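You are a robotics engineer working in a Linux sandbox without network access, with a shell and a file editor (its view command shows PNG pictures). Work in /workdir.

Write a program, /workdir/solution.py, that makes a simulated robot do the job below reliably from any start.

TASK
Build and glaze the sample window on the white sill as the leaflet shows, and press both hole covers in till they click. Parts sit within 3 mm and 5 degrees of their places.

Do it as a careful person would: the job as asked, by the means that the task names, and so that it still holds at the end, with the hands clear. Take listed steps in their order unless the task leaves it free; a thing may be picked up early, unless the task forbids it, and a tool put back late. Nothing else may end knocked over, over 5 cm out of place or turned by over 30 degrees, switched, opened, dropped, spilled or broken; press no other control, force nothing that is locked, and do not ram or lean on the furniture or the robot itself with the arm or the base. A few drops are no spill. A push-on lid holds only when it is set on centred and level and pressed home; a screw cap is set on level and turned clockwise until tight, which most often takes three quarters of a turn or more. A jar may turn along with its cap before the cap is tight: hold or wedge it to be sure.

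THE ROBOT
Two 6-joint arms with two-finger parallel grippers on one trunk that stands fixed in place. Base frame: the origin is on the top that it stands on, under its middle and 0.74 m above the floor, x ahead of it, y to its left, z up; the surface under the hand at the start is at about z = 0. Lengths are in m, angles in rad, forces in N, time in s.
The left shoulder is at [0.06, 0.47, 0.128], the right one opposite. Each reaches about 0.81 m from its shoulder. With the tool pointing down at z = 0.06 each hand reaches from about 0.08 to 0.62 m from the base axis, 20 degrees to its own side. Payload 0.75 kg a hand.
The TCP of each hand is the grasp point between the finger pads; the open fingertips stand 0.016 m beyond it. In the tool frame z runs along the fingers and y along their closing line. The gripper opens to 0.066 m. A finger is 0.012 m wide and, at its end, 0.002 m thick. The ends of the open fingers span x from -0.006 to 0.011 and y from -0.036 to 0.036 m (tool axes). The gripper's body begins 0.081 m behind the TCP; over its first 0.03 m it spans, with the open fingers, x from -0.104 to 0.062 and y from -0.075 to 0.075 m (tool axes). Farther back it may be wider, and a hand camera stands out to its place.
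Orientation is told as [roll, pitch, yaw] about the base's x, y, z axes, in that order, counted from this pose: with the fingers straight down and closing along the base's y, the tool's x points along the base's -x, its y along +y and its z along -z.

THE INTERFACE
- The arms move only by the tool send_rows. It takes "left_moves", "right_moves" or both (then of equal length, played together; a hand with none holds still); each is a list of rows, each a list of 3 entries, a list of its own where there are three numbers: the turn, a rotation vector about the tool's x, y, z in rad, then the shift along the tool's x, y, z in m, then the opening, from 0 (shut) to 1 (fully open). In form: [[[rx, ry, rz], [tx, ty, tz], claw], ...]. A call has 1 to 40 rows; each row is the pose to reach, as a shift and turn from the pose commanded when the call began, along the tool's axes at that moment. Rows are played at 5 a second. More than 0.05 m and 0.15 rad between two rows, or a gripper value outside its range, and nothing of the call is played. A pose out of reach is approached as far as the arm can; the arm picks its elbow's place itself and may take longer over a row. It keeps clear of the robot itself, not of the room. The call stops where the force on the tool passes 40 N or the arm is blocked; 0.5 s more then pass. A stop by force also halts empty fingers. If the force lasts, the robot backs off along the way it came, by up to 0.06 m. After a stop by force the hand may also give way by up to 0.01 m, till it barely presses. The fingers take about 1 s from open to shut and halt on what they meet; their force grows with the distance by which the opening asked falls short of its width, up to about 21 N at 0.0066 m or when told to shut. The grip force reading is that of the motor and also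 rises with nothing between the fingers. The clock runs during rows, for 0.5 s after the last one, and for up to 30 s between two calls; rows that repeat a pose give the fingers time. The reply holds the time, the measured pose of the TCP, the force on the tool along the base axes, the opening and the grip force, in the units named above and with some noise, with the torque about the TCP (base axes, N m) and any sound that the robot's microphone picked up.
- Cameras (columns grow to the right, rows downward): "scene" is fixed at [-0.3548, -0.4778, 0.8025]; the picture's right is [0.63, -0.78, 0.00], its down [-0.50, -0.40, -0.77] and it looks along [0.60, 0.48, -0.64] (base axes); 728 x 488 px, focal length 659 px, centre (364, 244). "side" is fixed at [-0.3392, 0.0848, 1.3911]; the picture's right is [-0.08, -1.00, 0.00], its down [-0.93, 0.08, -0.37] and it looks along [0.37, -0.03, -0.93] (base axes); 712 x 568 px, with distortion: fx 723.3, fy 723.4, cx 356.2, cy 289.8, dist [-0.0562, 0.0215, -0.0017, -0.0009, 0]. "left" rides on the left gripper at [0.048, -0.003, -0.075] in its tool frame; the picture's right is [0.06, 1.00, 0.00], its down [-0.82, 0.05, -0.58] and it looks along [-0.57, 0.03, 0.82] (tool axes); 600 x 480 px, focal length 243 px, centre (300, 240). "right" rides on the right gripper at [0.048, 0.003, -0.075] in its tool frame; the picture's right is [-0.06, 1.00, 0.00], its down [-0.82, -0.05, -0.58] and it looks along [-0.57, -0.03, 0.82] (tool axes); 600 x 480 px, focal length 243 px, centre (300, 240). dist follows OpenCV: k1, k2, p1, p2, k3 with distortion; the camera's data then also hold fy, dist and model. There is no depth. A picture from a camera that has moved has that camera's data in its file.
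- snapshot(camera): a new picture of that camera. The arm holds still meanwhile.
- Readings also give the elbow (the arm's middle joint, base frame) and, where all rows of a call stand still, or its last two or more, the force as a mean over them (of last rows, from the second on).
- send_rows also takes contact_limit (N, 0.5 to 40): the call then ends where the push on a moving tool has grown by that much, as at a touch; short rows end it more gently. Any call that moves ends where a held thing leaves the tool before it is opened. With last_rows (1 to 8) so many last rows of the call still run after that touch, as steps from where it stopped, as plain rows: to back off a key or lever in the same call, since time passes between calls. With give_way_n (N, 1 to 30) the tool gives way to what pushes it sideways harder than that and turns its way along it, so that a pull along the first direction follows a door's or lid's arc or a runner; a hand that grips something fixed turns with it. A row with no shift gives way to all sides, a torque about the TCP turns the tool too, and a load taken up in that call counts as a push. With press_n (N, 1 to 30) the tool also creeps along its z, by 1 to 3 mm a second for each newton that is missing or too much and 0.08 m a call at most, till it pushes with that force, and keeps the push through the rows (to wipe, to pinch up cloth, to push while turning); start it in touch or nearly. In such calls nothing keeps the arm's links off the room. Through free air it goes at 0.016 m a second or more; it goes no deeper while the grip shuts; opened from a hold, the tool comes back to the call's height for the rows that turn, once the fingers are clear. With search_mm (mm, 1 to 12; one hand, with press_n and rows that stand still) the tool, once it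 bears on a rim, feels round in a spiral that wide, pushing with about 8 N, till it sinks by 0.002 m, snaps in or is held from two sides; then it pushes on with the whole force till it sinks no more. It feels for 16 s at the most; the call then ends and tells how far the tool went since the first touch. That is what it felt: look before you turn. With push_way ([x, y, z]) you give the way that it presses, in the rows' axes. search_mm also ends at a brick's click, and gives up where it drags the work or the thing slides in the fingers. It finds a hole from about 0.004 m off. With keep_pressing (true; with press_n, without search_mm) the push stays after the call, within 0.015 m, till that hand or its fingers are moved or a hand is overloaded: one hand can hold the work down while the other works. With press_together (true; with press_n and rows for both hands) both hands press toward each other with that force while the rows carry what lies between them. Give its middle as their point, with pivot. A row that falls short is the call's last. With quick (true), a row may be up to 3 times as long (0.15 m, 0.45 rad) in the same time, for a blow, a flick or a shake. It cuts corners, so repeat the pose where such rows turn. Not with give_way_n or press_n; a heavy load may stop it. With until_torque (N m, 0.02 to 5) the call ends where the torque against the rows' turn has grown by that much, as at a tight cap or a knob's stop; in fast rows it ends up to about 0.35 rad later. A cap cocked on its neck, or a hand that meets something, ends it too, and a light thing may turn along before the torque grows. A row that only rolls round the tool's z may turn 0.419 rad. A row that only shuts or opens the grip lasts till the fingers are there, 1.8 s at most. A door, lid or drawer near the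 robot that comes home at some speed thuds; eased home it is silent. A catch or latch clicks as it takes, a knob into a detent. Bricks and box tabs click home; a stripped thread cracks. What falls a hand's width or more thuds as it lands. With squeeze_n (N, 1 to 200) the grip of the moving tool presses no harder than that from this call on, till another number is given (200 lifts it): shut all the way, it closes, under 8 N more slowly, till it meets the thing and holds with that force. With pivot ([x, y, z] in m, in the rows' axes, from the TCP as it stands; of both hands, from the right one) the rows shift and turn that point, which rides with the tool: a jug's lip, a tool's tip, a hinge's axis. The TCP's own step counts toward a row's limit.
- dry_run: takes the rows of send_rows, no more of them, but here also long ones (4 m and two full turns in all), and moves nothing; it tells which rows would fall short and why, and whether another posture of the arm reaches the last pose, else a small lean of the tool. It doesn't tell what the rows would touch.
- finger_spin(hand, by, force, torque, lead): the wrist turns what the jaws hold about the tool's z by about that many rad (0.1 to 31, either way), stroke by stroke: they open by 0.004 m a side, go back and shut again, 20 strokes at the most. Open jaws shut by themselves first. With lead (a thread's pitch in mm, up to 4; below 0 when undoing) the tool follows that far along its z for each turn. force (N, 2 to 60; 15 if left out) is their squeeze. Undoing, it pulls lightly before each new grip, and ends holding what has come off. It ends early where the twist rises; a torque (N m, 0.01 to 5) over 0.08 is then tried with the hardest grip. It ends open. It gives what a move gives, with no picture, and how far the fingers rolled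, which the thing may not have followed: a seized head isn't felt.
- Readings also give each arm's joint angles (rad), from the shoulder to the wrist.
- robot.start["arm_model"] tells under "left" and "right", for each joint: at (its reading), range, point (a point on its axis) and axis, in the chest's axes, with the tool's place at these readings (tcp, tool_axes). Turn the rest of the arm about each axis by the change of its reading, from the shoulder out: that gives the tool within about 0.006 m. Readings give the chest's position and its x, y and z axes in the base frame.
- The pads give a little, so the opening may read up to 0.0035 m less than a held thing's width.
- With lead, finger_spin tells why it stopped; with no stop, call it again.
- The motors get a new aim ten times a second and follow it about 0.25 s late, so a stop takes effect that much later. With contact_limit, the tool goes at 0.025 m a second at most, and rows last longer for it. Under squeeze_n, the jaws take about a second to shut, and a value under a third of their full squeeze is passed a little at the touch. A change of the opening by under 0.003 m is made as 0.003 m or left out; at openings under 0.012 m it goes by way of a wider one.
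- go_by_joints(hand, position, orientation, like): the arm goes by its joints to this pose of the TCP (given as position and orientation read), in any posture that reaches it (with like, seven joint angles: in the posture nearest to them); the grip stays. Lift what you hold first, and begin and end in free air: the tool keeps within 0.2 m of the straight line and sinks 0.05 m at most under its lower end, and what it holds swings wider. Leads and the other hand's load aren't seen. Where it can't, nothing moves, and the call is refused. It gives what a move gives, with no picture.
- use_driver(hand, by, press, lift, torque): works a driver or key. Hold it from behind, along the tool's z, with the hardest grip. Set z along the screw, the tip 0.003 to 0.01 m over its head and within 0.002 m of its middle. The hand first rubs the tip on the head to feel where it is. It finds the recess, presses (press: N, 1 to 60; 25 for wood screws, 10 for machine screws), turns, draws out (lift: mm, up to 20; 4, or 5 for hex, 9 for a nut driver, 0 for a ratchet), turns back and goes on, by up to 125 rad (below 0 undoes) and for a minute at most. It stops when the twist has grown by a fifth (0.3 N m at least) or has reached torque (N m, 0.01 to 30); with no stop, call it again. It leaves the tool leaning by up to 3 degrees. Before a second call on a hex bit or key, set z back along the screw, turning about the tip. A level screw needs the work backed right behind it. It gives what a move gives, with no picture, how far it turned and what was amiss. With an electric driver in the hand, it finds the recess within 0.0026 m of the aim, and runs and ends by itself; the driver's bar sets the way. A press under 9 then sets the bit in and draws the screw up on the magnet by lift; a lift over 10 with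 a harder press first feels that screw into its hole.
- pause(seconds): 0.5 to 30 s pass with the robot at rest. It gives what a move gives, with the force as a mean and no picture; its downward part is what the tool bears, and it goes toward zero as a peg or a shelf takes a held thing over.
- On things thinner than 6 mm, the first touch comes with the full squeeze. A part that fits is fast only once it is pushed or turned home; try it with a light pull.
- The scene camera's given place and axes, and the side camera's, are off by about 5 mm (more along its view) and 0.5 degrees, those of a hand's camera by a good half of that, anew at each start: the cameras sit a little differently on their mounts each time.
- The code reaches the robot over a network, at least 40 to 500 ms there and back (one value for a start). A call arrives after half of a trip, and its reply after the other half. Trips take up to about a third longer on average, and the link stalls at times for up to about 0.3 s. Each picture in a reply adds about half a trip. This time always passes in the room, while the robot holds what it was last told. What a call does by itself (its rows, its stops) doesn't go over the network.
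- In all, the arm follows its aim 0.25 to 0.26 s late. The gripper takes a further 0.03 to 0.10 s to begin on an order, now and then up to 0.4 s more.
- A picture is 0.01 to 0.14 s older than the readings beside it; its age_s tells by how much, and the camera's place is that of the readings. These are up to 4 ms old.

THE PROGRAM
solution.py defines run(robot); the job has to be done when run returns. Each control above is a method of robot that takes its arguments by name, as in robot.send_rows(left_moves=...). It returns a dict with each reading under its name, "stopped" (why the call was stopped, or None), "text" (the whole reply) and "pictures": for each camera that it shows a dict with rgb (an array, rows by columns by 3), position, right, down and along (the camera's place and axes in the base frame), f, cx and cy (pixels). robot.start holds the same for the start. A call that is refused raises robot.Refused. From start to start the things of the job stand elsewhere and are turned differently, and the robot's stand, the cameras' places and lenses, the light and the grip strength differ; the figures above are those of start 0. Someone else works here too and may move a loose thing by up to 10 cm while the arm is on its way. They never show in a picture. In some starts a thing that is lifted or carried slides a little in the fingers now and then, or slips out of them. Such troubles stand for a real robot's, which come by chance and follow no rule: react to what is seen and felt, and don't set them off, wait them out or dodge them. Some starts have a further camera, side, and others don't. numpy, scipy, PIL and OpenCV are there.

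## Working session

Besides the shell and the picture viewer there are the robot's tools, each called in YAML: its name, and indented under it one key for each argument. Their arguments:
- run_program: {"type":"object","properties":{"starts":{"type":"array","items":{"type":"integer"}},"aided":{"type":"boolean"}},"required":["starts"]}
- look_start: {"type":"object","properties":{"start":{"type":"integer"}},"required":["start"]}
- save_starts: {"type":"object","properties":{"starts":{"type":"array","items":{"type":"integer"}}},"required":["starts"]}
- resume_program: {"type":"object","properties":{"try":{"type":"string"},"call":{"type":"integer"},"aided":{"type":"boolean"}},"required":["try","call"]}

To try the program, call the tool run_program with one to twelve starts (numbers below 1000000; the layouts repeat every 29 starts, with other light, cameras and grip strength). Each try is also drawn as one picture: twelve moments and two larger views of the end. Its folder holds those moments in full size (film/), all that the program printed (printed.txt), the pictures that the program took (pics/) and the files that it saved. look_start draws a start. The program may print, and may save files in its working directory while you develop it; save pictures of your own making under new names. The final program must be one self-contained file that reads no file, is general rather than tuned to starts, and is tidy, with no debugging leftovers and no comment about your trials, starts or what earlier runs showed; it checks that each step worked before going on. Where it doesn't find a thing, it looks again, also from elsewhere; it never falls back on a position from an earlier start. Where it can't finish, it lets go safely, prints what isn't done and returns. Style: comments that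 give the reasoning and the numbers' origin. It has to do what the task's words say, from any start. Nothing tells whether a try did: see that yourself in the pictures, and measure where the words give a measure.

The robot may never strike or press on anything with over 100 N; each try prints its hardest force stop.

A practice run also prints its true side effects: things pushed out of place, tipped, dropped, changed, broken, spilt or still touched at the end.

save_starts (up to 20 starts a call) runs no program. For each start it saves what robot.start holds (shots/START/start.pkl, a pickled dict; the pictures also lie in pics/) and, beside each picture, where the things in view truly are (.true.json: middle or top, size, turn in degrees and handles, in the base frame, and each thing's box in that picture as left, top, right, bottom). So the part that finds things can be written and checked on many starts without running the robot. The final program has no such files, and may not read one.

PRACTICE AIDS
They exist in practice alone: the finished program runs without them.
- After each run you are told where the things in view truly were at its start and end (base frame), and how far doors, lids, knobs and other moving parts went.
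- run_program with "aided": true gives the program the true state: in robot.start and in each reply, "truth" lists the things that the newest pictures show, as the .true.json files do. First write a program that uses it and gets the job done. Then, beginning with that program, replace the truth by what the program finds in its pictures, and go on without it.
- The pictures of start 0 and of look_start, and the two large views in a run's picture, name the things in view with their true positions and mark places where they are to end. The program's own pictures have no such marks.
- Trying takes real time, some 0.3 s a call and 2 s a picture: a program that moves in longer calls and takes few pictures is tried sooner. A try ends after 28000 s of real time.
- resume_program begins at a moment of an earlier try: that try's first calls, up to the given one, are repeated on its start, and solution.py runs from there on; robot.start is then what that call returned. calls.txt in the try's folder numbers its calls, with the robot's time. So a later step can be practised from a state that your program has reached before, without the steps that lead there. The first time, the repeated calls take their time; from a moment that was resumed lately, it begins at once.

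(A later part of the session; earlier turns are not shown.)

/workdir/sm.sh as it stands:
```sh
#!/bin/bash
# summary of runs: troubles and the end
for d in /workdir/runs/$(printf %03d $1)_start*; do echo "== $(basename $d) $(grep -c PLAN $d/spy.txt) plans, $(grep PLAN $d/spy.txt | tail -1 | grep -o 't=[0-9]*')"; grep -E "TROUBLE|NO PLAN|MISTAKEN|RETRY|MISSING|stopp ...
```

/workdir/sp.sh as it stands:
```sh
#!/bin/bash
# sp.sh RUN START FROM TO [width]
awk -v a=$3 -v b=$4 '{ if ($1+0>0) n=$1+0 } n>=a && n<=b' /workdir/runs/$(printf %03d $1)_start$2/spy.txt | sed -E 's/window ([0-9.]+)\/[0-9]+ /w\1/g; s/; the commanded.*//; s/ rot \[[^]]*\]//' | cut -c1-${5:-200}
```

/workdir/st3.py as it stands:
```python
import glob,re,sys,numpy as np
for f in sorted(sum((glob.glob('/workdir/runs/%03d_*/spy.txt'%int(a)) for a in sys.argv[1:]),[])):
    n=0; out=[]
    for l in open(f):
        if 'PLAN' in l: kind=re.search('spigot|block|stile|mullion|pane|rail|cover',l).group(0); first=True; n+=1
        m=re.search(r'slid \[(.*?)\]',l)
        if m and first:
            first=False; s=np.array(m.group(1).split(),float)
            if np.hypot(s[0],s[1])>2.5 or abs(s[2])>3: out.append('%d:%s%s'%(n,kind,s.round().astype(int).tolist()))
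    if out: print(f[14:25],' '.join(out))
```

run_program:
  starts: [38,36,43,101,102,103,104,105,106,107,108,109]
  aided: true

```text
start 38: the program ran to its end; ended at 951 s after 609 calls; force stops 0; side effects: none; picture: runs/040_start38/film.png
truly, at the start (base frame, m): frame spigot middle [0.396, -0.092, 0.023], turned 174.0 degrees; white window stile middle [0.415, 0.012, 0.052], turned -16.0 degrees; frame spigot middle [0.225, -0.047, 0.023], turned -125.0 degrees; white window mullion middle [0.388, 0.2, 0.052], turned 5.0 degrees; frame spigot middle [0.041, -0.334, 0.023], turned -38.0 degrees; white window stile middle [0.335, -0.28, 0.052], turned -171.0 degrees; blue setting block middle [0.124, 0.334, 0.009], turned 99.0 degrees; blue setting block middle [0.177, 0.298, 0.009], turned 134.0 degrees; blue setting block middle [0.497, 0.375, 0.009], turned 123.0 degrees; blue setting block middle [0.099, 0.107, 0.009], turned -127.0 degrees; green tinted pane middle [0.321, 0.415, 0.055], turned -90.0 degrees; blue tinted pane middle [0.381, 0.415, 0.055], turned -90.0 degrees; white head rail middle [0.171, 0.07, 0.019], turned -89.0 degrees; black hole cover middle [0.278, -0.215, 0.008], turned -164.0 degrees; black hole cover middle [-0.002, -0.165, 0.008], turned 88.0 degrees; leaflet middle [0.565, 0.093, 0.133], turned -90.0 degrees
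truly, at the end (base frame, m): white window stile middle [0.291, 0.244, 0.092], turned -90.0 degrees; frame spigot middle [0.291, 0.248, 0.043], turned 90.0 degrees; white window mullion middle [0.291, 0.07, 0.092], turned -90.0 degrees; frame spigot middle [0.291, -0.108, 0.043], turned -90.0 degrees; white window stile middle [0.292, -0.104, 0.092], turned 90.0 degrees; blue setting block middle [0.291, 0.122, 0.044], turned 90.0 degrees; blue setting block middle [0.291, 0.018, 0.044], turned 90.0 degrees; blue setting block middle [0.292, 0.196, 0.044], turned 90.0 degrees; blue setting block middle [0.291, -0.056, 0.044], turned -90.0 degrees; green tinted pane middle [0.292, 0.16, 0.092], turned -90.0 degrees; blue tinted pane middle [0.292, -0.02, 0.092], turned -90.0 degrees; white head rail middle [0.291, 0.071, 0.148], turned -90.0 degrees; black hole cover middle [0.291, -0.107, 0.167], turned -106.0 degrees; black hole cover middle [0.291, 0.249, 0.167], turned -87.0 degrees
The window is built and both covers have clicked.

start 36: the program ran to its end; ended at 818 s after 541 calls; force stops 0; side effects: none; picture: runs/040_start36/film.png
truly, at the start (base frame, m): frame spigot middle [0.164, -0.352, 0.023], turned -97.0 degrees; white window stile middle [0.292, -0.279, 0.052], turned -111.0 degrees; frame spigot middle [0.403, -0.043, 0.023], turned -128.0 degrees; white window mullion middle [0.445, -0.109, 0.052], turned 164.0 degrees; frame spigot middle [0.254, -0.118, 0.023], turned 49.0 degrees; white window stile middle [0.521, -0.227, 0.052], turned 105.0 degrees; blue setting block middle [0.216, 0.388, 0.009], turned -1.0 degrees; blue setting block middle [0.316, 0.447, 0.009], turned -55.0 degrees; blue setting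 block middle [0.246, 0.147, 0.009], turned 115.0 degrees; blue setting block middle [0.213, 0.293, 0.009], turned 168.0 degrees; green tinted pane middle [0.371, 0.365, 0.055], turned -90.0 degrees; blue tinted pane middle [0.431, 0.365, 0.055], turned -90.0 degrees; white head rail middle [0.159, -0.016, 0.019], turned -96.0 degrees; black hole cover middle [0.245, -0.171, 0.008], turned 44.0 degrees; black hole cover middle [0.435, -0.448, 0.008], turned -100.0 degrees; leaflet middle [0.617, 0.033, 0.133], turned -88.0 degrees
truly, at the end (base frame, m): frame spigot middle [0.341, -0.158, 0.043], turned 90.0 degrees; white window stile middle [0.341, -0.154, 0.092], turned 90.0 degrees; frame spigot middle [0.341, 0.198, 0.043], turned -90.0 degrees; white window mullion middle [0.341, 0.02, 0.092], turned -90.0 degrees; frame spigot middle [0.341, 0.02, 0.043], turned 90.0 degrees; white window stile middle [0.341, 0.194, 0.092], turned -90.0 degrees; blue setting block middle [0.341, 0.071, 0.044], turned 90.0 degrees; blue setting block middle [0.341, 0.146, 0.044], turned -90.0 degrees; blue setting block middle [0.341, -0.106, 0.044], turned -90.0 degrees; blue setting block middle [0.341, -0.032, 0.044], turned 89.0 degrees; green tinted pane middle [0.341, 0.108, 0.092], turned -90.0 degrees; blue tinted pane middle [0.341, -0.071, 0.092], turned -90.0 degrees; white head rail middle [0.342, 0.02, 0.148], turned 90.0 degrees; black hole cover middle [0.341, 0.198, 0.167], turned 163.0 degrees; black hole cover middle [0.342, -0.158, 0.167], turned -5.0 degrees
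The window is built and both covers have clicked.

start 43: the program ran to its end; ended at 986 s after 525 calls; force stops 0; side effects: none; picture: runs/040_start43/film.png
truly, at the start (base frame, m): frame spigot middle [0.28, -0.163, 0.023], turned 84.0 degrees; white window stile middle [0.473, -0.339, 0.052], turned -132.0 degrees; frame spigot middle [0.476, -0.188, 0.023], turned -5.0 degrees; white window mullion middle [0.044, -0.281, 0.052], turned -132.0 degrees; frame spigot middle [0.362, -0.381, 0.023], turned 147.0 degrees; white window stile middle [0.428, -0.184, 0.052], turned -120.0 degrees; blue setting block middle [0.259, 0.339, 0.009], turned 83.0 degrees; blue setting block middle [0.102, 0.203, 0.009], turned 179.0 degrees; blue setting block middle [0.459, 0.194, 0.009], turned -132.0 degrees; blue setting block middle [0.164, 0.124, 0.009], turned -27.0 degrees; green tinted pane middle [0.371, 0.365, 0.055], turned -90.0 degrees; blue tinted pane middle [0.431, 0.365, 0.055], turned -90.0 degrees; white head rail middle [0.236, 0.084, 0.019], turned -84.0 degrees; black hole cover middle [0.437, -0.011, 0.008], turned 30.0 degrees; black hole cover middle [0.257, -0.4, 0.008], turned 86.0 degrees; leaflet middle [0.611, -0.001, 0.133], turned -90.0 degrees
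truly, at the end (base frame, m): frame spigot middle [0.341, 0.198, 0.043], turned 90.0 degrees; white window stile middle [0.341, -0.153, 0.092], turned 90.0 degrees; white window mullion middle [0.341, 0.02, 0.092], turned 90.0 degrees; white window stile middle [0.341, 0.194, 0.092], turned -90.0 degrees; blue setting block middle [0.341, 0.145, 0.044], turned -90.0 degrees; blue setting block middle [0.342, 0.071, 0.044], turned 90.0 degrees; blue setting block middle [0.341, -0.033, 0.044], turned -89.0 degrees; blue setting block middle [0.341, -0.106, 0.044], turned 90.0 degrees; green tinted pane middle [0.341, 0.109, 0.092], turned -90.0 degrees; blue tinted pane middle [0.342, -0.07, 0.092], turned 90.0 degrees; white head rail middle [0.341, 0.02, 0.148], turned -90.0 degrees; black hole cover middle [0.341, 0.198, 0.167], turned -157.0 degrees; black hole cover middle [0.341, -0.158, 0.167], turned 175.0 degrees
setting block 2: the setting block is not where it was
The window is built and both covers have clicked.

start 101: the program ran to its end; ended at 896 s after 526 calls; force stops 0; side effects: none; picture: runs/040_start101/film.png
truly, at the start (base frame, m): frame spigot middle [0.28, -0.163, 0.023], turned 84.0 degrees; white window stile middle [0.473, -0.339, 0.052], turned -132.0 degrees; frame spigot middle [0.476, -0.188, 0.023], turned -5.0 degrees; white window mullion middle [0.044, -0.281, 0.052], turned -132.0 degrees; frame spigot middle [0.362, -0.381, 0.023], turned 147.0 degrees; white window stile middle [0.428, -0.184, 0.052], turned -120.0 degrees; blue setting block middle [0.259, 0.339, 0.009], turned 83.0 degrees; blue setting block middle [0.102, 0.203, 0.009], turned 179.0 degrees; blue setting block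 middle [0.459, 0.194, 0.009], turned -132.0 degrees; blue setting block middle [0.164, 0.124, 0.009], turned -27.0 degrees; green tinted pane middle [0.371, 0.365, 0.055], turned -90.0 degrees; blue tinted pane middle [0.431, 0.365, 0.055], turned -90.0 degrees; white head rail middle [0.236, 0.084, 0.019], turned -84.0 degrees; black hole cover middle [0.437, -0.011, 0.008], turned 30.0 degrees; black hole cover middle [0.257, -0.4, 0.008], turned 86.0 degrees; leaflet middle [0.611, -0.001, 0.133], turned -90.0 degrees
truly, at the end (base frame, m): frame spigot middle [0.341, 0.198, 0.043], turned 90.0 degrees; white window stile middle [0.341, -0.154, 0.092], turned 90.0 degrees; frame spigot middle [0.341, 0.02, 0.043], turned -90.0 degrees; white window mullion middle [0.341, 0.02, 0.092], turned 90.0 degrees; frame spigot middle [0.341, -0.158, 0.043], turned 90.0 degrees; white window stile middle [0.341, 0.193, 0.092], turned -90.0 degrees; blue setting block middle [0.341, 0.146, 0.044], turned -90.0 degrees; blue setting block middle [0.341, 0.072, 0.044], turned -91.0 degrees; blue setting block middle [0.341, -0.033, 0.044], turned -90.0 degrees; blue setting block middle [0.341, -0.107, 0.044], turned 90.0 degrees; green tinted pane middle [0.341, 0.11, 0.092], turned -90.0 degrees; blue tinted pane middle [0.34, -0.068, 0.092], turned -90.0 degrees; white head rail middle [0.341, 0.02, 0.148], turned -90.0 degrees; black hole cover middle [0.341, 0.198, 0.167], turned -163.0 degrees; black hole cover middle [0.341, -0.158, 0.167], turned -147.0 degrees
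The window is built and both covers have clicked.

start 102: the program ran to its end; ended at 1023 s after 560 calls; force stops 0; side effects: none; picture: runs/040_start102/film.png
truly, at the start (base frame, m): frame spigot middle [0.456, -0.217, 0.023], turned -176.0 degrees; white window stile middle [0.418, 0.08, 0.052], turned -116.0 degrees; frame spigot middle [0.399, -0.331, 0.023], turned -17.0 degrees; white window mullion middle [0.019, -0.249, 0.052], turned 0.0 degrees; frame spigot middle [0.147, -0.342, 0.023], turned 99.0 degrees; white window stile middle [0.286, -0.32, 0.052], turned 46.0 degrees; blue setting block middle [0.423, 0.236, 0.009], turned -124.0 degrees; blue setting block middle [0.263, 0.013, 0.009], turned -126.0 degrees; blue setting block middle [0.245, 0.198, 0.009], turned 143.0 degrees; blue setting block middle [0.234, 0.366, 0.009], turned -50.0 degrees; green tinted pane middle [0.371, 0.365, 0.055], turned -90.0 degrees; blue tinted pane middle [0.431, 0.365, 0.055], turned -90.0 degrees; white head rail middle [0.126, 0.094, 0.019], turned -79.0 degrees; black hole cover middle [0.414, -0.109, 0.008], turned 90.0 degrees; black hole cover middle [0.465, -0.304, 0.008], turned 19.0 degrees; leaflet middle [0.564, 0.054, 0.133], turned -90.0 degrees
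truly, at the end (base frame, m): frame spigot middle [0.341, 0.198, 0.043], turned -90.0 degrees; white window stile middle [0.341, 0.194, 0.092], turned -90.0 degrees; frame spigot middle [0.341, 0.02, 0.043], turned -90.0 degrees; white window mullion middle [0.341, 0.02, 0.092], turned 90.0 degrees; frame spigot middle [0.341, -0.158, 0.043], turned -90.0 degrees; white window stile middle [0.34, -0.154, 0.092], turned 90.0 degrees; blue setting block middle [0.341, 0.071, 0.044], turned -90.0 degrees; blue setting block middle [0.341, -0.106, 0.044], turned -90.0 degrees; blue setting block middle [0.341, -0.032, 0.044], turned 90.0 degrees; blue setting block middle [0.342, 0.145, 0.044], turned 90.0 degrees; green tinted pane middle [0.342, 0.11, 0.092], turned -90.0 degrees; blue tinted pane middle [0.341, -0.069, 0.092], turned -90.0 degrees; white head rail middle [0.341, 0.019, 0.148], turned -90.0 degrees; black hole cover middle [0.341, 0.197, 0.167], turned 141.0 degrees; black hole cover middle [0.34, -0.159, 0.167], turned 123.0 degrees
setting block 4: the setting block is not where it was
The window is built and both covers have clicked.

start 103: the program ran to its end; ended at 970 s after 554 calls; force stops 0; side effects: none; picture: runs/040_start103/film.png
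truly, at the start (base frame, m): frame spigot middle [0.449, -0.168, 0.023], turned 21.0 degrees; white window stile middle [0.316, -0.31, 0.052], turned -97.0 degrees; frame spigot middle [0.263, -0.032, 0.023], turned 28.0 degrees; white window mullion middle [0.523, -0.197, 0.052], turned 9.0 degrees; frame spigot middle [0.43, -0.097, 0.023], turned 95.0 degrees; white window stile middle [0.464, -0.29, 0.052], turned -139.0 degrees; blue setting block middle [0.266, 0.178, 0.009], turned -84.0 degrees; blue setting block middle [0.181, 0.37, 0.009], turned -135.0 degrees; blue setting block middle [0.208, 0.556, 0.009], turned -1.0 degrees; blue setting block middle [0.319, 0.517, 0.009], turned 178.0 degrees; green tinted pane middle [0.371, 0.415, 0.055], turned -90.0 degrees; blue tinted pane middle [0.431, 0.415, 0.055], turned -90.0 degrees; white head rail middle [0.181, 0.067, 0.019], turned 97.0 degrees; black hole cover middle [0.374, -0.273, 0.008], turned 103.0 degrees; black hole cover middle [0.325, -0.262, 0.008], turned -142.0 degrees; leaflet middle [0.586, 0.076, 0.133], turned -93.0 degrees
truly, at the end (base frame, m): frame spigot middle [0.341, -0.108, 0.043], turned -90.0 degrees; white window stile middle [0.342, -0.104, 0.092], turned 90.0 degrees; frame spigot middle [0.341, 0.248, 0.043], turned -90.0 degrees; white window mullion middle [0.341, 0.07, 0.092], turned 90.0 degrees; frame spigot middle [0.341, 0.07, 0.043], turned 90.0 degrees; white window stile middle [0.341, 0.243, 0.092], turned -90.0 degrees; blue setting block middle [0.341, -0.056, 0.044], turned -90.0 degrees; blue setting block middle [0.341, 0.018, 0.044], turned 90.0 degrees; blue setting block middle [0.342, 0.195, 0.044], turned 90.0 degrees; blue setting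 block middle [0.342, 0.121, 0.044], turned 90.0 degrees; green tinted pane middle [0.342, 0.16, 0.092], turned -90.0 degrees; blue tinted pane middle [0.341, -0.021, 0.092], turned -90.0 degrees; white head rail middle [0.342, 0.07, 0.148], turned -90.0 degrees; black hole cover middle [0.342, -0.108, 0.167], turned -147.0 degrees; black hole cover middle [0.341, 0.248, 0.167], turned -117.0 degrees
setting block 4: the setting block is not where it was
The window is built and both covers have clicked.

start 104: the program ran to its end; ended at 911 s after 610 calls; force stops 0; side effects: none; picture: runs/040_start104/film.png
truly, at the start (base frame, m): frame spigot middle [0.39, -0.245, 0.023], turned -98.0 degrees; white window stile middle [0.022, -0.176, 0.052], turned -13.0 degrees; frame spigot middle [0.311, -0.179, 0.023], turned 70.0 degrees; white window mullion middle [-0.006, -0.319, 0.052], turned 115.0 degrees; frame spigot middle [0.379, -0.204, 0.023], turned 2.0 degrees; white window stile middle [0.352, -0.354, 0.052], turned 97.0 degrees; blue setting block middle [0.441, 0.355, 0.009], turned -137.0 degrees; blue setting block middle [0.542, 0.328, 0.009], turned -86.0 degrees; blue setting block middle [0.273, 0.332, 0.009], turned 152.0 degrees; blue setting block middle [0.271, 0.45, 0.009], turned 7.0 degrees; green tinted pane middle [0.321, 0.415, 0.055], turned -90.0 degrees; blue tinted pane middle [0.381, 0.415, 0.055], turned -90.0 degrees; white head rail middle [0.145, 0.17, 0.019], turned -76.0 degrees; black hole cover middle [0.143, -0.093, 0.008], turned -84.0 degrees; black hole cover middle [0.533, -0.302, 0.008], turned -19.0 degrees; leaflet middle [0.533, 0.064, 0.133], turned -101.0 degrees
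truly, at the end (base frame, m): frame spigot middle [0.291, -0.108, 0.043], turned -90.0 degrees; white window stile middle [0.291, 0.244, 0.092], turned -90.0 degrees; frame spigot middle [0.291, 0.248, 0.043], turned -90.0 degrees; white window mullion middle [0.291, 0.07, 0.092], turned -90.0 degrees; white window stile middle [0.291, -0.104, 0.092], turned 90.0 degrees; blue setting block middle [0.291, 0.122, 0.044], turned -90.0 degrees; blue setting block middle [0.291, -0.057, 0.044], turned -90.0 degrees; blue setting block middle [0.291, 0.018, 0.044], turned -90.0 degrees; blue setting block middle [0.291, 0.196, 0.044], turned -90.0 degrees; green tinted pane middle [0.292, 0.16, 0.092], turned 90.0 degrees; blue tinted pane middle [0.292, -0.02, 0.092], turned 90.0 degrees; white head rail middle [0.291, 0.07, 0.148], turned -90.0 degrees; black hole cover middle [0.291, 0.248, 0.167], turned 158.0 degrees; black hole cover middle [0.291, -0.108, 0.167], turned 11.0 degrees
The window is built and both covers have clicked.

start 105: the program ran to its end; ended at 910 s after 563 calls; force stops 0; side effects: none; picture: runs/040_start105/film.png
truly, at the start (base frame, m): frame spigot middle [0.276, -0.305, 0.023], turned 53.0 degrees; white window stile middle [0.187, -0.108, 0.052], turned -131.0 degrees; frame spigot middle [0.052, -0.338, 0.023], turned 164.0 degrees; white window mullion middle [0.363, -0.37, 0.052], turned -31.0 degrees; frame spigot middle [0.094, -0.299, 0.023], turned -109.0 degrees; white window stile middle [0.384, -0.099, 0.052], turned 69.0 degrees; blue setting block middle [0.078, 0.299, 0.009], turned 180.0 degrees; blue setting block middle [0.523, 0.312, 0.009], turned -50.0 degrees; blue setting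 block middle [0.456, 0.315, 0.009], turned -63.0 degrees; blue setting block middle [0.388, 0.223, 0.009], turned 5.0 degrees; green tinted pane middle [0.321, 0.415, 0.055], turned -90.0 degrees; blue tinted pane middle [0.381, 0.415, 0.055], turned -90.0 degrees; white head rail middle [0.138, 0.122, 0.019], turned -89.0 degrees; black hole cover middle [0.371, -0.212, 0.008], turned 114.0 degrees; black hole cover middle [-0.015, -0.131, 0.008], turned 98.0 degrees; leaflet middle [0.565, 0.041, 0.133], turned -89.0 degrees
truly, at the end (base frame, m): frame spigot middle [0.291, 0.07, 0.043], turned 90.0 degrees; white window stile middle [0.291, -0.104, 0.092], turned 90.0 degrees; frame spigot middle [0.291, -0.108, 0.043], turned -90.0 degrees; white window mullion middle [0.291, 0.07, 0.092], turned -90.0 degrees; frame spigot middle [0.291, 0.248, 0.043], turned -90.0 degrees; white window stile middle [0.291, 0.243, 0.092], turned -90.0 degrees; blue setting block middle [0.291, 0.018, 0.044], turned -90.0 degrees; blue setting block middle [0.291, 0.122, 0.044], turned 90.0 degrees; blue setting block middle [0.291, 0.196, 0.044], turned 90.0 degrees; blue setting block middle [0.291, -0.056, 0.044], turned -90.0 degrees; green tinted pane middle [0.291, 0.159, 0.092], turned -90.0 degrees; blue tinted pane middle [0.29, -0.02, 0.092], turned 90.0 degrees; white head rail middle [0.291, 0.07, 0.148], turned -90.0 degrees; black hole cover middle [0.291, -0.108, 0.167], turned 106.0 degrees; black hole cover middle [0.292, 0.248, 0.167], turned 52.0 degrees
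setting block 2: the setting block is not where it was
The window is built and both covers have clicked.

start 106: the program ran to its end; ended at 961 s after 537 calls; force stops 0; side effects: none; picture: runs/040_start106/film.png
truly, at the start (base frame, m): frame spigot middle [0.34, -0.293, 0.023], turned 11.0 degrees; white window stile middle [0.4, -0.122, 0.052], turned 15.0 degrees; frame spigot middle [0.263, -0.324, 0.023], turned -106.0 degrees; white window mullion middle [0.049, -0.336, 0.052], turned -18.0 degrees; frame spigot middle [0.243, -0.173, 0.023], turned -85.0 degrees; white window stile middle [0.405, -0.302, 0.052], turned -72.0 degrees; blue setting block middle [0.428, 0.333, 0.009], turned 18.0 degrees; blue setting block middle [0.054, 0.087, 0.009], turned 169.0 degrees; blue setting block middle [0.096, -0.024, 0.009], turned 142.0 degrees; blue setting block middle [0.222, 0.142, 0.009], turned -75.0 degrees; green tinted pane middle [0.321, 0.415, 0.055], turned -90.0 degrees; blue tinted pane middle [0.381, 0.415, 0.055], turned -90.0 degrees; white head rail middle [0.168, 0.042, 0.019], turned -89.0 degrees; black hole cover middle [0.42, -0.233, 0.008], turned -18.0 degrees; black hole cover middle [-0.045, -0.127, 0.008], turned 82.0 degrees; leaflet middle [0.561, 0.117, 0.133], turned -92.0 degrees
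truly, at the end (base frame, m): frame spigot middle [0.291, 0.07, 0.043], turned 90.0 degrees; white window stile middle [0.292, 0.244, 0.092], turned -90.0 degrees; frame spigot middle [0.291, -0.108, 0.043], turned -90.0 degrees; white window mullion middle [0.292, 0.07, 0.092], turned 90.0 degrees; frame spigot middle [0.291, 0.248, 0.043], turned 90.0 degrees; white window stile middle [0.292, -0.103, 0.092], turned 90.0 degrees; blue setting block middle [0.291, 0.196, 0.044], turned -90.0 degrees; blue setting block middle [0.291, 0.018, 0.044], turned 90.0 degrees; blue setting block middle [0.291, -0.056, 0.044], turned -90.0 degrees; blue setting block middle [0.291, 0.122, 0.044], turned -90.0 degrees; green tinted pane middle [0.292, 0.159, 0.092], turned -90.0 degrees; blue tinted pane middle [0.291, -0.018, 0.092], turned -90.0 degrees; white head rail middle [0.292, 0.07, 0.148], turned -90.0 degrees; black hole cover middle [0.292, -0.108, 0.167], turned 83.0 degrees; black hole cover middle [0.292, 0.248, 0.167], turned 16.0 degrees
setting block 3: the setting block is not where it was
The window is built and both covers have clicked.

start 107: the program ran to its end; ended at 815 s after 539 calls; force stops 0; side effects: none; picture: runs/040_start107/film.png
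truly, at the start (base frame, m): frame spigot middle [0.361, -0.272, 0.023], turned 17.0 degrees; white window stile middle [0.173, -0.222, 0.052], turned -174.0 degrees; frame spigot middle [0.088, -0.068, 0.023], turned -38.0 degrees; white window mullion middle [0.442, -0.383, 0.052], turned 16.0 degrees; frame spigot middle [0.563, -0.376, 0.023], turned -1.0 degrees; white window stile middle [0.225, -0.498, 0.052], turned 43.0 degrees; blue setting block middle [0.162, 0.268, 0.009], turned 39.0 degrees; blue setting block middle [0.036, 0.21, 0.009], turned 179.0 degrees; blue setting block middle [0.587, 0.38, 0.009], turned -88.0 degrees; blue setting block middle [0.111, 0.12, 0.009], turned -131.0 degrees; green tinted pane middle [0.371, 0.365, 0.055], turned -90.0 degrees; blue tinted pane middle [0.431, 0.365, 0.055], turned -90.0 degrees; white head rail middle [0.46, -0.107, 0.019], turned 89.0 degrees; black hole cover middle [0.236, -0.01, 0.008], turned -158.0 degrees; black hole cover middle [0.245, -0.369, 0.008], turned -11.0 degrees; leaflet middle [0.604, -0.002, 0.133], turned -91.0 degrees
truly, at the end (base frame, m): frame spigot middle [0.341, 0.02, 0.043], turned 90.0 degrees; white window stile middle [0.342, 0.194, 0.092], turned -90.0 degrees; frame spigot middle [0.341, 0.198, 0.043], turned 90.0 degrees; white window mullion middle [0.342, 0.02, 0.092], turned 90.0 degrees; frame spigot middle [0.341, -0.158, 0.043], turned -90.0 degrees; white window stile middle [0.342, -0.154, 0.092], turned 90.0 degrees; blue setting block middle [0.342, 0.072, 0.044], turned 90.0 degrees; blue setting block middle [0.341, -0.032, 0.044], turned -90.0 degrees; blue setting block middle [0.342, 0.146, 0.044], turned 90.0 degrees; blue setting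 block middle [0.341, -0.107, 0.044], turned -90.0 degrees; green tinted pane middle [0.342, 0.109, 0.092], turned -90.0 degrees; blue tinted pane middle [0.342, -0.069, 0.092], turned -90.0 degrees; white head rail middle [0.342, 0.02, 0.148], turned 90.0 degrees; black hole cover middle [0.342, 0.198, 0.167], turned -164.0 degrees; black hole cover middle [0.342, -0.158, 0.167], turned 45.0 degrees
The window is built and both covers have clicked.

start 108: the program ran to its end; ended at 1014 s after 648 calls; force stops 0; side effects: none; picture: runs/040_start108/film.png
truly, at the start (base frame, m): frame spigot middle [0.448, -0.386, 0.023], turned 134.0 degrees; white window stile middle [0.375, -0.235, 0.052], turned -178.0 degrees; frame spigot middle [0.479, -0.272, 0.023], turned 67.0 degrees; white window mullion middle [0.429, -0.482, 0.052], turned -76.0 degrees; frame spigot middle [0.347, -0.362, 0.023], turned 3.0 degrees; white window stile middle [0.185, -0.192, 0.052], turned -127.0 degrees; blue setting block middle [0.266, 0.182, 0.009], turned 91.0 degrees; blue setting block middle [0.18, 0.383, 0.009], turned -49.0 degrees; blue setting block middle [0.431, -0.039, 0.009], turned 36.0 degrees; blue setting block middle [0.279, 0.335, 0.009], turned -69.0 degrees; green tinted pane middle [0.371, 0.365, 0.055], turned -90.0 degrees; blue tinted pane middle [0.431, 0.365, 0.055], turned -90.0 degrees; white head rail middle [0.153, 0.049, 0.019], turned 82.0 degrees; black hole cover middle [0.435, -0.255, 0.008], turned 100.0 degrees; black hole cover middle [0.176, -0.375, 0.008], turned -175.0 degrees; leaflet middle [0.574, 0.067, 0.133], turned -86.0 degrees
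truly, at the end (base frame, m): frame spigot middle [0.341, -0.158, 0.043], turned 90.0 degrees; white window stile middle [0.341, -0.154, 0.092], turned 90.0 degrees; frame spigot middle [0.341, 0.198, 0.043], turned -90.0 degrees; white window mullion middle [0.341, 0.02, 0.092], turned 90.0 degrees; frame spigot middle [0.341, 0.02, 0.043], turned 90.0 degrees; white window stile middle [0.342, 0.194, 0.092], turned -90.0 degrees; blue setting block middle [0.341, -0.032, 0.044], turned 89.0 degrees; blue setting block middle [0.341, 0.146, 0.044], turned 90.0 degrees; blue setting block middle [0.341, -0.107, 0.044], turned -90.0 degrees; blue setting block middle [0.341, 0.072, 0.044], turned -90.0 degrees; green tinted pane middle [0.342, 0.109, 0.092], turned 90.0 degrees; blue tinted pane middle [0.341, -0.071, 0.092], turned -90.0 degrees; white head rail middle [0.342, 0.02, 0.148], turned -90.0 degrees; black hole cover middle [0.342, 0.198, 0.167], turned -163.0 degrees; black hole cover middle [0.342, -0.158, 0.167], turned 163.0 degrees
setting block 4: the setting block is not where it was
The window is built and both covers have clicked.

start 109: the program ran to its end; ended at 1082 s after 553 calls; force stops 0; side effects: none; picture: runs/040_start109/film.png
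truly, at the start (base frame, m): frame spigot middle [0.097, -0.279, 0.023], turned -109.0 degrees; white window stile middle [0.258, -0.434, 0.052], turned 164.0 degrees; frame spigot middle [-0.01, -0.338, 0.023], turned -47.0 degrees; white window mullion middle [0.125, -0.219, 0.052], turned 29.0 degrees; frame spigot middle [0.417, -0.525, 0.023], turned -57.0 degrees; white window stile middle [0.294, -0.344, 0.052], turned -24.0 degrees; blue setting block middle [0.223, 0.099, 0.009], turned 140.0 degrees; blue setting block middle [0.158, 0.373, 0.009], turned 72.0 degrees; blue setting block middle [0.382, 0.151, 0.009], turned 57.0 degrees; blue setting block middle [0.4, -0.047, 0.009], turned -37.0 degrees; green tinted pane middle [0.321, 0.315, 0.055], turned -90.0 degrees; blue tinted pane middle [0.381, 0.315, 0.055], turned -90.0 degrees; white head rail middle [0.144, 0.045, 0.019], turned -99.0 degrees; black hole cover middle [0.395, -0.126, 0.008], turned -115.0 degrees; black hole cover middle [0.202, -0.449, 0.008], turned -9.0 degrees; leaflet middle [0.546, -0.069, 0.133], turned -87.0 degrees
truly, at the end (base frame, m): frame spigot middle [0.291, 0.148, 0.043], turned -90.0 degrees; white window stile middle [0.291, -0.204, 0.092], turned 90.0 degrees; frame spigot middle [0.291, -0.03, 0.043], turned 90.0 degrees; white window mullion middle [0.291, -0.031, 0.092], turned -90.0 degrees; frame spigot middle [0.291, -0.208, 0.043], turned -90.0 degrees; white window stile middle [0.291, 0.143, 0.092], turned -90.0 degrees; blue setting block middle [0.291, -0.083, 0.044], turned -90.0 degrees; blue setting block middle [0.292, 0.096, 0.044], turned -90.0 degrees; blue setting block middle [0.291, 0.022, 0.044], turned -91.0 degrees;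 blue setting block middle [0.291, -0.156, 0.044], turned 89.0 degrees; green tinted pane middle [0.292, 0.058, 0.092], turned -90.0 degrees; blue tinted pane middle [0.291, -0.121, 0.092], turned -90.0 degrees; white head rail middle [0.291, -0.031, 0.148], turned 90.0 degrees; black hole cover middle [0.292, 0.147, 0.167], turned -82.0 degrees; black hole cover middle [0.29, -0.209, 0.167], turned -4.0 degrees
The window is built and both covers have clicked.
```

```bash
cd /workdir; for s in 43 102 103 105 106 108; do echo "== $s"; ./sp.sh 40 $s 0 2000 170 | grep -B4 -A14 "TROUBLE" | grep -E "PLAN|loose|TROUBLE|search|fallen|truth" | head -8; done; ./sm.sh 40 120 20 | grep -v RETRY
```

```text
== 43
  truth [0.341, 0.145, 0.044] yaw -90.0 tilt 0 [0.035, 0.053]
165 PLAN setting block 2 left from [107. 202.  10.] tilt 0/0 w 26 pad [0.0 -5.5 13.0] cost 0.7 direct (1s, t=379)
  167 _loose settin 0.01/1 [-0.3 0.0 0.0 -0.0 -0.0 -0.1] 
167 TROUBLE the setting block is not where it was
173 search 3 views 3s: setting [ 88 258  11] up1.0
173 fallen 0s same
178 PLAN setting block 2 left from [ 88. 258.  11.] tilt 30/30 w 26 pad [0.0 -5.5 13.0] cost 2.0 direct (3s, t=397)
  180 _loose settin 0.87/102 [0.0 -0.2 0.0 0.1 -0.0 -0.0] 
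== 102
  264 _loose settin 0.00/1 [-0.2 0.2 0.0 0.0 0.0 0.2] 
267 TROUBLE the setting block is not where it was
274 search 3 views 2s: setting [235  91   9] up1.0
274 fallen 0s same
274 PLAN setting block 4 right from [235.  91.   9.] tilt 15/15 w 26 pad [0.0 5.5 13.0] cost 1.3 direct (1s, t=476)
  277 _loose settin 0.82/94 [-0.3 -0.2 0.8 -0.0 -0.0 0.0] 
  281 _loose settin 0.95/163 [0.2 0.3 1.1 -0.0 -0.1 0.1] 
== 103
  truth [0.341, 0.018, 0.044] yaw 90.0 tilt 0 [0.035, 0.053]
242 PLAN setting block 4 left from [266. 176.  10.] tilt -22/-23 w 26 pad [0.0 5.5 13.0] cost 1.4 direct (1s, t=423)
  244 _loose settin 0.23/24 [7.7 0.8 0.1 -0.0 0.0 3.3] 
244 TROUBLE the setting block is not where it was
250 search 3 views 7s: setting [266  85  10] up1.0
250 fallen 0s same
250 PLAN setting block 4 right from [266.  85.  10.] tilt 15/15 w 26 pad [0.0 5.5 13.0] cost 1.1 direct (2s, t=444)
  253 _loose settin 0.95/111 [-0.2 -0.4 0.6 -0.0 -0.0 0.1] 
== 105
  truth [0.291, 0.195, 0.044] yaw 90.0 tilt 0 [0.035, 0.053]
187 PLAN setting block 2 left from [530. 309.  10.] tilt 15/15 w 26 pad [0.0 -5.5 13.0] cost 2.0 direct (2s, t=364)
  190 _loose settin 0.02/3 [2.0 1.7 0.0 -0.0 0.0 -0.2] 
190 TROUBLE the setting block is not where it was
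196 search 3 views 5s: setting [592 334   9] up1.0
196 fallen 0s same
196 PLAN setting block 2 left from [592. 334.   9.] tilt -7/-8 w 26 pad [0.0 -5.5 13.0] cost 1.8 direct (1s, t=387)
  199 _loose settin 0.93/112 [0.1 0.5 0.7 -0.1 0.1 0.1] 
== 106
  truth [0.291, 0.122, 0.044] yaw -89.0 tilt 0 [0.035, 0.053]
169 PLAN setting block 3 left from [57. 88. 10.] tilt 15/15 w 26 pad [0.0 5.5 13.0] cost 1.3 direct (2s, t=366)
  171 _loose settin 0.00/0 [-0.0 -0.0 0.0 0.0 0.0 0.0] 
171 TROUBLE the setting block is not where it was
178 search 3 views 3s: setting [98 36 10] up1.0
178 fallen 0s same
178 PLAN setting block 3 right from [98. 36. 10.] tilt 7/8 w 22 pad [0.0 0.0 12.0] cost 4.6 [ 270. -270.] (8s, t=394)
  181 _loose settin 0.90/127 [-0.3 -0.7 1.1 0.0 -0.0 0.1] 
== 108
312 PLAN setting block 4 right from [433. -34.   9.] tilt -7/-8 w 26 pad [0.0 -5.5 13.0] cost 1.1 direct (2s, t=470)
  315 _loose settin 0.01/1 [-0.6 0.9 0.0 -0.0 -0.0 0.1] 
315 TROUBLE the setting block is not where it was
321 search 3 views 6s: setting [ 418 -122   10] up1.0
321 fallen 0s same
321 PLAN setting block 4 right from [ 418. -122.   10.] tilt 0/0 w 26 pad [0.0 5.5 13.0] cost 1.3 direct (1s, t=492)
  323 _loose settin 0.92/108 [0.9 0.1 1.1 -0.1 -0.0 -0.0] 
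  327 _loose settin 0.85/146 [-0.0 -0.0 0.4 -0.0 -0.0 0.1] 
== 040_start101 17 plans, t=786
== 040_start102 18 plans, t=846
267 TROUBLE the setting block is not where it was
== 040_start103 18 plans, t=813
244 TROUBLE the setting block is not where it was
== 040_start104 19 plans, t=832
== 040_start105 19 plans, t=795
190 TROUBLE the setting block is not where it was
== 040_start106 19 plans, t=820
171 TROUBLE the setting block is not where it was
== 040_start107 16 plans, t=714
== 040_start108 20 plans, t=859
315 TROUBLE the setting block is not where it was
== 040_start109 17 plans, t=889
== 040_start36 17 plans, t=742
== 040_start38 16 plans, t=819
== 040_start43 18 plans, t=821
167 TROUBLE the setting block is not where it was
```

```bash
cd /workdir; for f in runs/0[2-4]*/spy.txt; do awk -v r=$(echo $f | cut -d/ -f2) '/ PLAN /{p=$3" "$4} /left the tool/&&!/TROUBLE/{print r,p,substr($0,1,60)}' $f; done | cut -c1-110; ls runs | grep -cE "^0(2[7-9]|3[0-47]|40)"; python st3.py $(ls runs | grep ^040) 2>&1 | tail -20
```

```text
026_start7 left spigot   67 l to [383.  52. 179.] heard=thud stopped in row 9 (left
028_start0 blue pane   397 l to [381. 408. 210.]  stopped in row 5 (left hand): t
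028_start8 left stile   262 l to [209.  64. 202.]  stopped in row 7 (left hand): t
031_start22 left spigot   80 r to [ 142. -273.  170.]  stopped in row 6 (right hand)
031_start24 left spigot   67 l to [113.   8. 147.]  stopped in row 5 (left hand): th
032_start27 middle spigot   119 r to [ 376. -227.  180.] heard=thud stopped in row 7 (
032_start7 blue pane   436 l to [429.  66. 240.] heard=thud stopped in row 9 (lef
034_start8 left stile   290 l to [203.  64. 151.]  stopped in row 5 (left hand): t
55
Traceback (most recent call last):
  File "/workdir/st3.py", line 2, in <module>
    for f in sorted(sum((glob.glob('/workdir/runs/%03d_*/spy.txt'%int(a)) for a in sys.argv[1:]),[])):
                    ~~~^^^^^^^^^^^^^^^^^^^^^^^^^^^^^^^^^^^^^^^^^^^^^^^^^^^^^^^^^^^^^^^^^^^^^^^^^^^^^
  File "/workdir/st3.py", line 2, in <genexpr>
    for f in sorted(sum((glob.glob('/workdir/runs/%03d_*/spy.txt'%int(a)) for a in sys.argv[1:]),[])):
                                                                  ~~~^^^
ValueError: invalid literal for int() with base 10: '040_start101'
```

```bash
cd /workdir; ./sp.sh 28 0 385 420 210 | head -40; ./sp.sh 32 7 420 445 200 | head -30; python st3.py 40 | tail -20
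```

```text
  386 seated w0.71[0.6 0.5 -0.0] w0.62[-0.6 0.1 -0.7] green  0.70/183 [0.0 -0.0 0.3 0.4 0.1 0.2] 
  truth [0.292, 0.158, 0.092] yaw -90.0 tilt 0 [0.043, 0.141]
386 PLAN blue pane left from [382. 414.  56.] tilt 15/15 w 6 pad [0.0 0.0 62.0] cost 0.2 direct (0s, t=511)
  387 r to [ 343. -451.  292.]  
  388 l to [383. 396. 125.]  
  389 _loose blue p 0.82/177 [-0.3 -1.0 -0.6 -0.1 -0.2 -0.1] 
  390 l dz -25.0 miss [-0.5 -2.3 -0.4] Fz 4  
  391 l dz -13.1 miss [0.1 -0.8 0.0] Fz 4  
  392 l dz -9.7 miss [-0.1 -1.0 0.4] Fz 4  
  393 _loose blue p 0.87/300 [-0.4 2.5 1.9 -0.1 0.4 -0.2] 
  395 grip 0.0 -> 5.8 moved [0.0 0.0 -0.3] 
  396 l dz 35.0 miss [-1.6 0.1 -2.8] Fz -9  
  397 l to [381. 408. 210.]  stopped in row 5 (left hand): the held thing left the tool
397 TROUBLE stopped in row 5 (left hand): the held thing left the tool
  398 l to [391. 422. 187.]  
  400 l to [373. 423. 190.]  
  402 l to [379. 410. 190.]  
403 search 3 views 0s: blue pa [382 413  56] up1.0
403 PLAN blue pane left from [382. 413.  56.] tilt 15/15 w 6 pad [0.0 0.0 62.0] cost 0.2 direct (0s, t=533)
  404 l to [383. 394. 127.]  
  405 _loose blue p 0.82/175 [-0.2 -0.3 -0.5 -0.1 0.0 0.1] 
  406 l dz -26.3 miss [0.8 -0.6 0.0] Fz 4  
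  407 l dz -13.6 miss [0.1 0.8 0.3] Fz 4  
  408 l dz -9.9 miss [-0.0 1.1 0.4] Fz 4  
  409 _loose blue p 0.88/310 [-0.3 2.2 1.3 -0.0 0.2 -0.2] 
  411 grip 0.0 -> 5.8 moved [0.1 0.3 -0.8] 
  412 l dz 35.0 miss [-1.5 -0.7 -3.0] Fz -10  
  413 l to [292. -10. 242.]  
  414 r to [175. -53. 234.]  
  416 held w0.88[0.2 -0.6 -0.6] w0.70[-0.6 -0.4 -0.0] blue p 0.80/332 [-0.7 -0.2 6.1 -0.1 -0.5 0.1] slid [-2.2 5.7 -0.5] AT [0.8 4.7 124.5 1.0 -0.8 -0.1] TRUE [  1   4 122] t1
  417 l dz -10.2 miss [1.1 0.4 -1.7] Fz 6  
  419 held w0.86[0.2 -0.4 -0.3] w0.71[-0.7 -0.4 0.0] blue p 0.81/337 [-0.6 -0.1 1.4 0.1 0.1 0.1] slid [-0.9 1.2 0.1] AT [1.0 1.2 110.9 0.1 -0.1 0.4] TRUE [  1   1 110] t0
  420 l dz -4.6 miss [0.1 -0.3 1.2] Fz 5  
  421 grip 0.0 -> 5.7 moved [0.1 0.3 -0.1] 
  422 l dz 35.0 miss [-0.1 0.4 -0.6] Fz -2  
  423 l to [345. -60. 249.]  
  424 r to [203. -92. 207.]  
  426 held w0.84[-0.0 0.6 0.9] w0.70[-2.4 -0.5 0.2] blue p 0.61/186 [2.4 -0.3 6.7 -2.1 -1.0 0.4] slid [14.9 22.3 -1.0] AT [14.6 5.5 105.8 -0.5 -3.1 -0.0] TRUE [11  6 98] t3
  427 l dz 8.3 miss [5.8 2.2 -3.2] Fz -6  
  429 held w0.75[-1.5 -2.5 -0.0] w0.80[0.3 -0.6 -1.2] blue p 0.66/221 [0.8 -0.9 0.5 -0.8 -0.2 0.1] slid [0.9 -0.0 -0.2] AT [4.7 5.8 111.6 0.1 0.4 -0.3] TRUE [-12  -4 105] t2
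  430 l dz 2.6 miss [-11.5 -6.3 4.3] Fz 7  
  431 l dz -17.3 miss [-5.0 -1.4 2.3] Fz 6  
  432 l dz -2.3 miss [-6.0 -2.3 2.2] Fz 4  
  433 l dz -15.1 miss [0.6 -0.6 6.0] Fz -6  
  435 held w0.85[0.1 -0.2 -1.9] w0.75[-0.2 -0.5 -0.4] blue p 0.77/299 [-3.0 0.2 3.0 0.7 -0.0 0.2] slid [2.3 10.2 -13.0] AT [-2.1 -24.6 88.2 -13.9 1.4 0.4] TRUE [ -1 -13  86] t14
435 RETRY blue pane [-2.5 -24.5 88.2 -13.9 1.4 0.3]
  435 l dz 33.1 miss [0.0 0.0 -33.1] Fz -6  out of reach
435 TROUBLE out of reach
  truth [0.34, -0.082, 0.178] yaw -89.0 tilt 14 [0.113, 0.244]
  436 l to [429.  66. 240.] heard=thud stopped in row 9 (left hand): the held thing left the tool
436 TROUBLE stopped in row 9 (left hand): the held thing left the tool
  truth [0.34, -0.082, 0.178] yaw -89.0 tilt 14 [0.113, 0.244]
  437 r to [ 338. -454.  285.]  
  438 l to [417.  94. 175.]  
  440 l to [401.  95. 174.]  
  442 l to [405.  84. 187.]  
443 search 3 views 0s: blue pa MISSING
  444 l to [341. 450. 288.]  
  445 r to [385.  30. 184.]  
040_start10 2:spigot[1, 14, 0] 13:pane[6, 2, 0] 14:pane[-1, 4, 2]
040_start10 13:pane[-1, 4, 0]
040_start10 15:pane[4, 2, -1]
040_start10 3:spigot[1, 5, -1] 15:pane[-4, 2, 0]
040_start10 14:pane[1, 4, 0]
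040_start10 12:pane[-1, 2, 0] 13:pane[-3, 1, 0]
040_start10 12:pane[1, 4, -1]
040_start36 2:spigot[1, 4, 1] 12:mullion[0, 3, 0] 15:rail[-4, 1, 0] 16:cover[1, 2, 0]
040_start38 2:spigot[1, 3, 0] 9:stile[1, 3, -2] 13:pane[-3, 3, -1]
040_start43 13:mullion[-5, 18, 0] 14:pane[-2, 3, 0] 15:pane[2, 8, 0]
```

```bash
cd /workdir; cat src/60_calib.py; python -m pyflakes full.py 2>&1 | head; awk 'length>120{print FILENAME": "FNR": "length}' src/*.py; python - <<'E'
import re,ast,collections
s=open('/workdir/full.py').read(); t=ast.parse(s)
names=set()
for n in ast.walk(t):
    if isinstance(n,(ast.FunctionDef,ast.ClassDef)): names.add(n.name)
    if isinstance(n,ast.Attribute) and isinstance(n.ctx,ast.Store): names.add(n.attr)
    if isinstance(n,ast.Name) and isinstance(n.ctx,ast.Store): names.add(n.id)
    if isinstance(n,ast.arg): names.add(n.arg)
print([n for n in names if len(re.findall(r'\b'+n+r'\b',s))<2])
for f in ast.walk(t):
    if isinstance(f,ast.FunctionDef):
        st={n.id for n in ast.walk(f) if isinstance(n,ast.Name) and isinstance(n.ctx,ast.Store)}|{a.arg for a in f.args.args}
        ld={n.id for n in ast.walk(f) if isinstance(n,ast.Name) and isinstance(n.ctx,ast.Load)}
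        if st-ld-{'_','self'}: print(f.name,st-ld-{'_','self'})
E
```

```text
# ---------------------------------------------------------------------------
# Calibration: the clamped sill is the gauge for both arms
# ---------------------------------------------------------------------------

# How far the true joints may be off the read ones (rad): 2 to 6 degrees at the tool in all.
OFFSET_SIGMA = np.array([0.015, 0.012, 0.015, 0.035, 0.035, 0.05])
# What no calibration explains: the play of the joints, seen 0.12 m before the camera.
PLAY_SIGMA = np.array([0.3 * MM] * 3 + [0.002] * 3)


def flat_search(views, shape, xs, ys, yaws, spread):
    """The pose on the table that fits the colours best, and its mean score."""
    backs = [inverse(view.pose) for view in views]

    def score(tries):
        poses = flat_pose(*tries.T)
        return sum(colour_score(view, shape, back @ poses) for view, back in zip(views, backs)) / len(views)

    tries = np.stack(grid(xs, ys, yaws), 1)
    scores = np.concatenate([score(part) for part in np.array_split(tries, len(tries) // 2000 + 1)])
    best, merit = climb(score, tries[scores.argmax()], spread, rounds=5, count=150)
    return flat_pose(*best), merit


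def twist_carrier(pose):
    """Takes a twist about pose into the frame in which pose is given."""
    out = np.zeros((6, 6))
    out[:3, :3] = out[3:, 3:] = pose[:3, :3]
    out[:3, 3:] = np.cross(pose[:3, 3], pose[:3, :3].T).T
    return out


class Calibration:
    """Finds the sill's pose, each arm's joint offsets and each camera's mount together."""

    def __init__(self, arms, jig):
        self.arms, self.jig = arms, jig
        self.first_guess = jig.pose
        self.fingers = {}           # side: the mount as the fingers show it
        self.sightings = []         # arm, read joints, the sill's pose in the camera, weights

    def see_fingers(self, view):
        fit, side = fit_mount(view, MOUNTS[view.arm.side]), view.arm.side
        if side not in self.fingers or fit.support > self.fingers[side].support + 0.02:
            self.fingers[side] = fit
            view.arm.mount = fit.pose
            view.mask_fingers()

    def see_sill(self, view, blockers=()):
        """Add a picture of the sill; tells whether it could be used."""
        arm, jig = view.arm, self.jig.pose
        known = sum(sighting[0] is arm for sighting in self.sightings)
        camera = view.pose
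        if known < 3:
            # The arm may still be degrees off: bring the colours to fit first.
            keep = ~hidden(JIG.marks, apply(inverse(jig), camera[:3, 3]), JIG.solids)

            def cameras(tries):
                return (shift(*tries[:, 6:].T) @ forward(arm.shoulder, view.joints + arm.offsets + tries[:, :6])
                        @ arm.mount)

            best, _ = climb(lambda tries: colour_score(view, JIG, inverse(cameras(tries)) @ jig, keep),
                            np.zeros(9), np.r_[OFFSET_SIGMA, 0.01, 0.01, 0.002], rounds=12, count=400)
            camera = cameras(best[None])[0]
        fits = [fit_edges(JIG, jig, [(view, camera)], jig, [0.01] * 3 + [0.05] * 3, reaches, blockers)
                for reaches in ((12, 9, 7, 5, 3, 2, 2), (6, 5, 4, 3, 2, 2))]
        fit = max(fits, key=lambda f: f.found)
        if fit.support < 0.45 or fit.found < 100:
            return False
        carrier = twist_carrier(inverse(jig) @ camera @ shift(z=0.12))
        spread = 4 * np.linalg.inv(fit.information + np.eye(6)) + carrier @ np.diag(PLAY_SIGMA ** 2) @ carrier.T
        self.sightings.append((arm, view.joints, inverse(camera) @ fit.pose,
                               np.linalg.inv(np.linalg.cholesky(spread))))
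        self.solve()
        return True

    def misses(self, x):
        """The weighted misses of all sightings (a row each) and of what was known before."""
        jig = self.first_guess @ shift(*x[:3]) @ turn(2, x[3])
        before = [x[:4] / [0.02, 0.02, 0.0005, 0.05]]
        rows = []
        for arm, (offsets, twist) in zip(self.arms, x[4:].reshape(2, 2, 6)):
            fingers = self.fingers[arm.side]
            before += [offsets / OFFSET_SIGMA, twist @ np.linalg.cholesky(fingers.information)]
            own = [sighting[1:] for sighting in self.sightings if sighting[0] is arm]
            if own:
                joints, seen, weights = map(np.array, zip(*own))
                cameras = forward(arm.shoulder, joints + offsets) @ fingers.pose @ from_twist(twist)
                rows.append(np.einsum('nij,nj->ni', weights, to_twist(inverse(jig) @ cameras @ seen)))
        return np.vstack(rows), np.concatenate(before)

    def solve(self):
        x, trust = np.zeros(28), 1.0
        for step in range(6):
            def flat(at):
                rows, before = self.misses(at)
                return np.r_[(rows * trust).ravel(), before]

            here = flat(x)
            jacobian = np.array([(flat(x + 1e-6 * e) - here) / 1e-6 for e in np.eye(len(x))]).T
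            x = x - np.linalg.lstsq(jacobian, here, rcond=None)[0]
            if step:    # a sighting that is far off the rest was a false fit
                trust = 1 / np.sqrt(1 + (norm(self.misses(x)[0])[:, None] / 5) ** 4)
        self.jig.pose = self.first_guess @ shift(*x[:3]) @ turn(2, x[3])
        for arm, (offsets, twist) in zip(self.arms, x[4:].reshape(2, 2, 6)):
            arm.offsets, arm.mount = offsets, self.fingers[arm.side].pose @ from_twist(twist)
python3.13: No module named pyflakes
src/90_hands.py: 81: 122
[]
```

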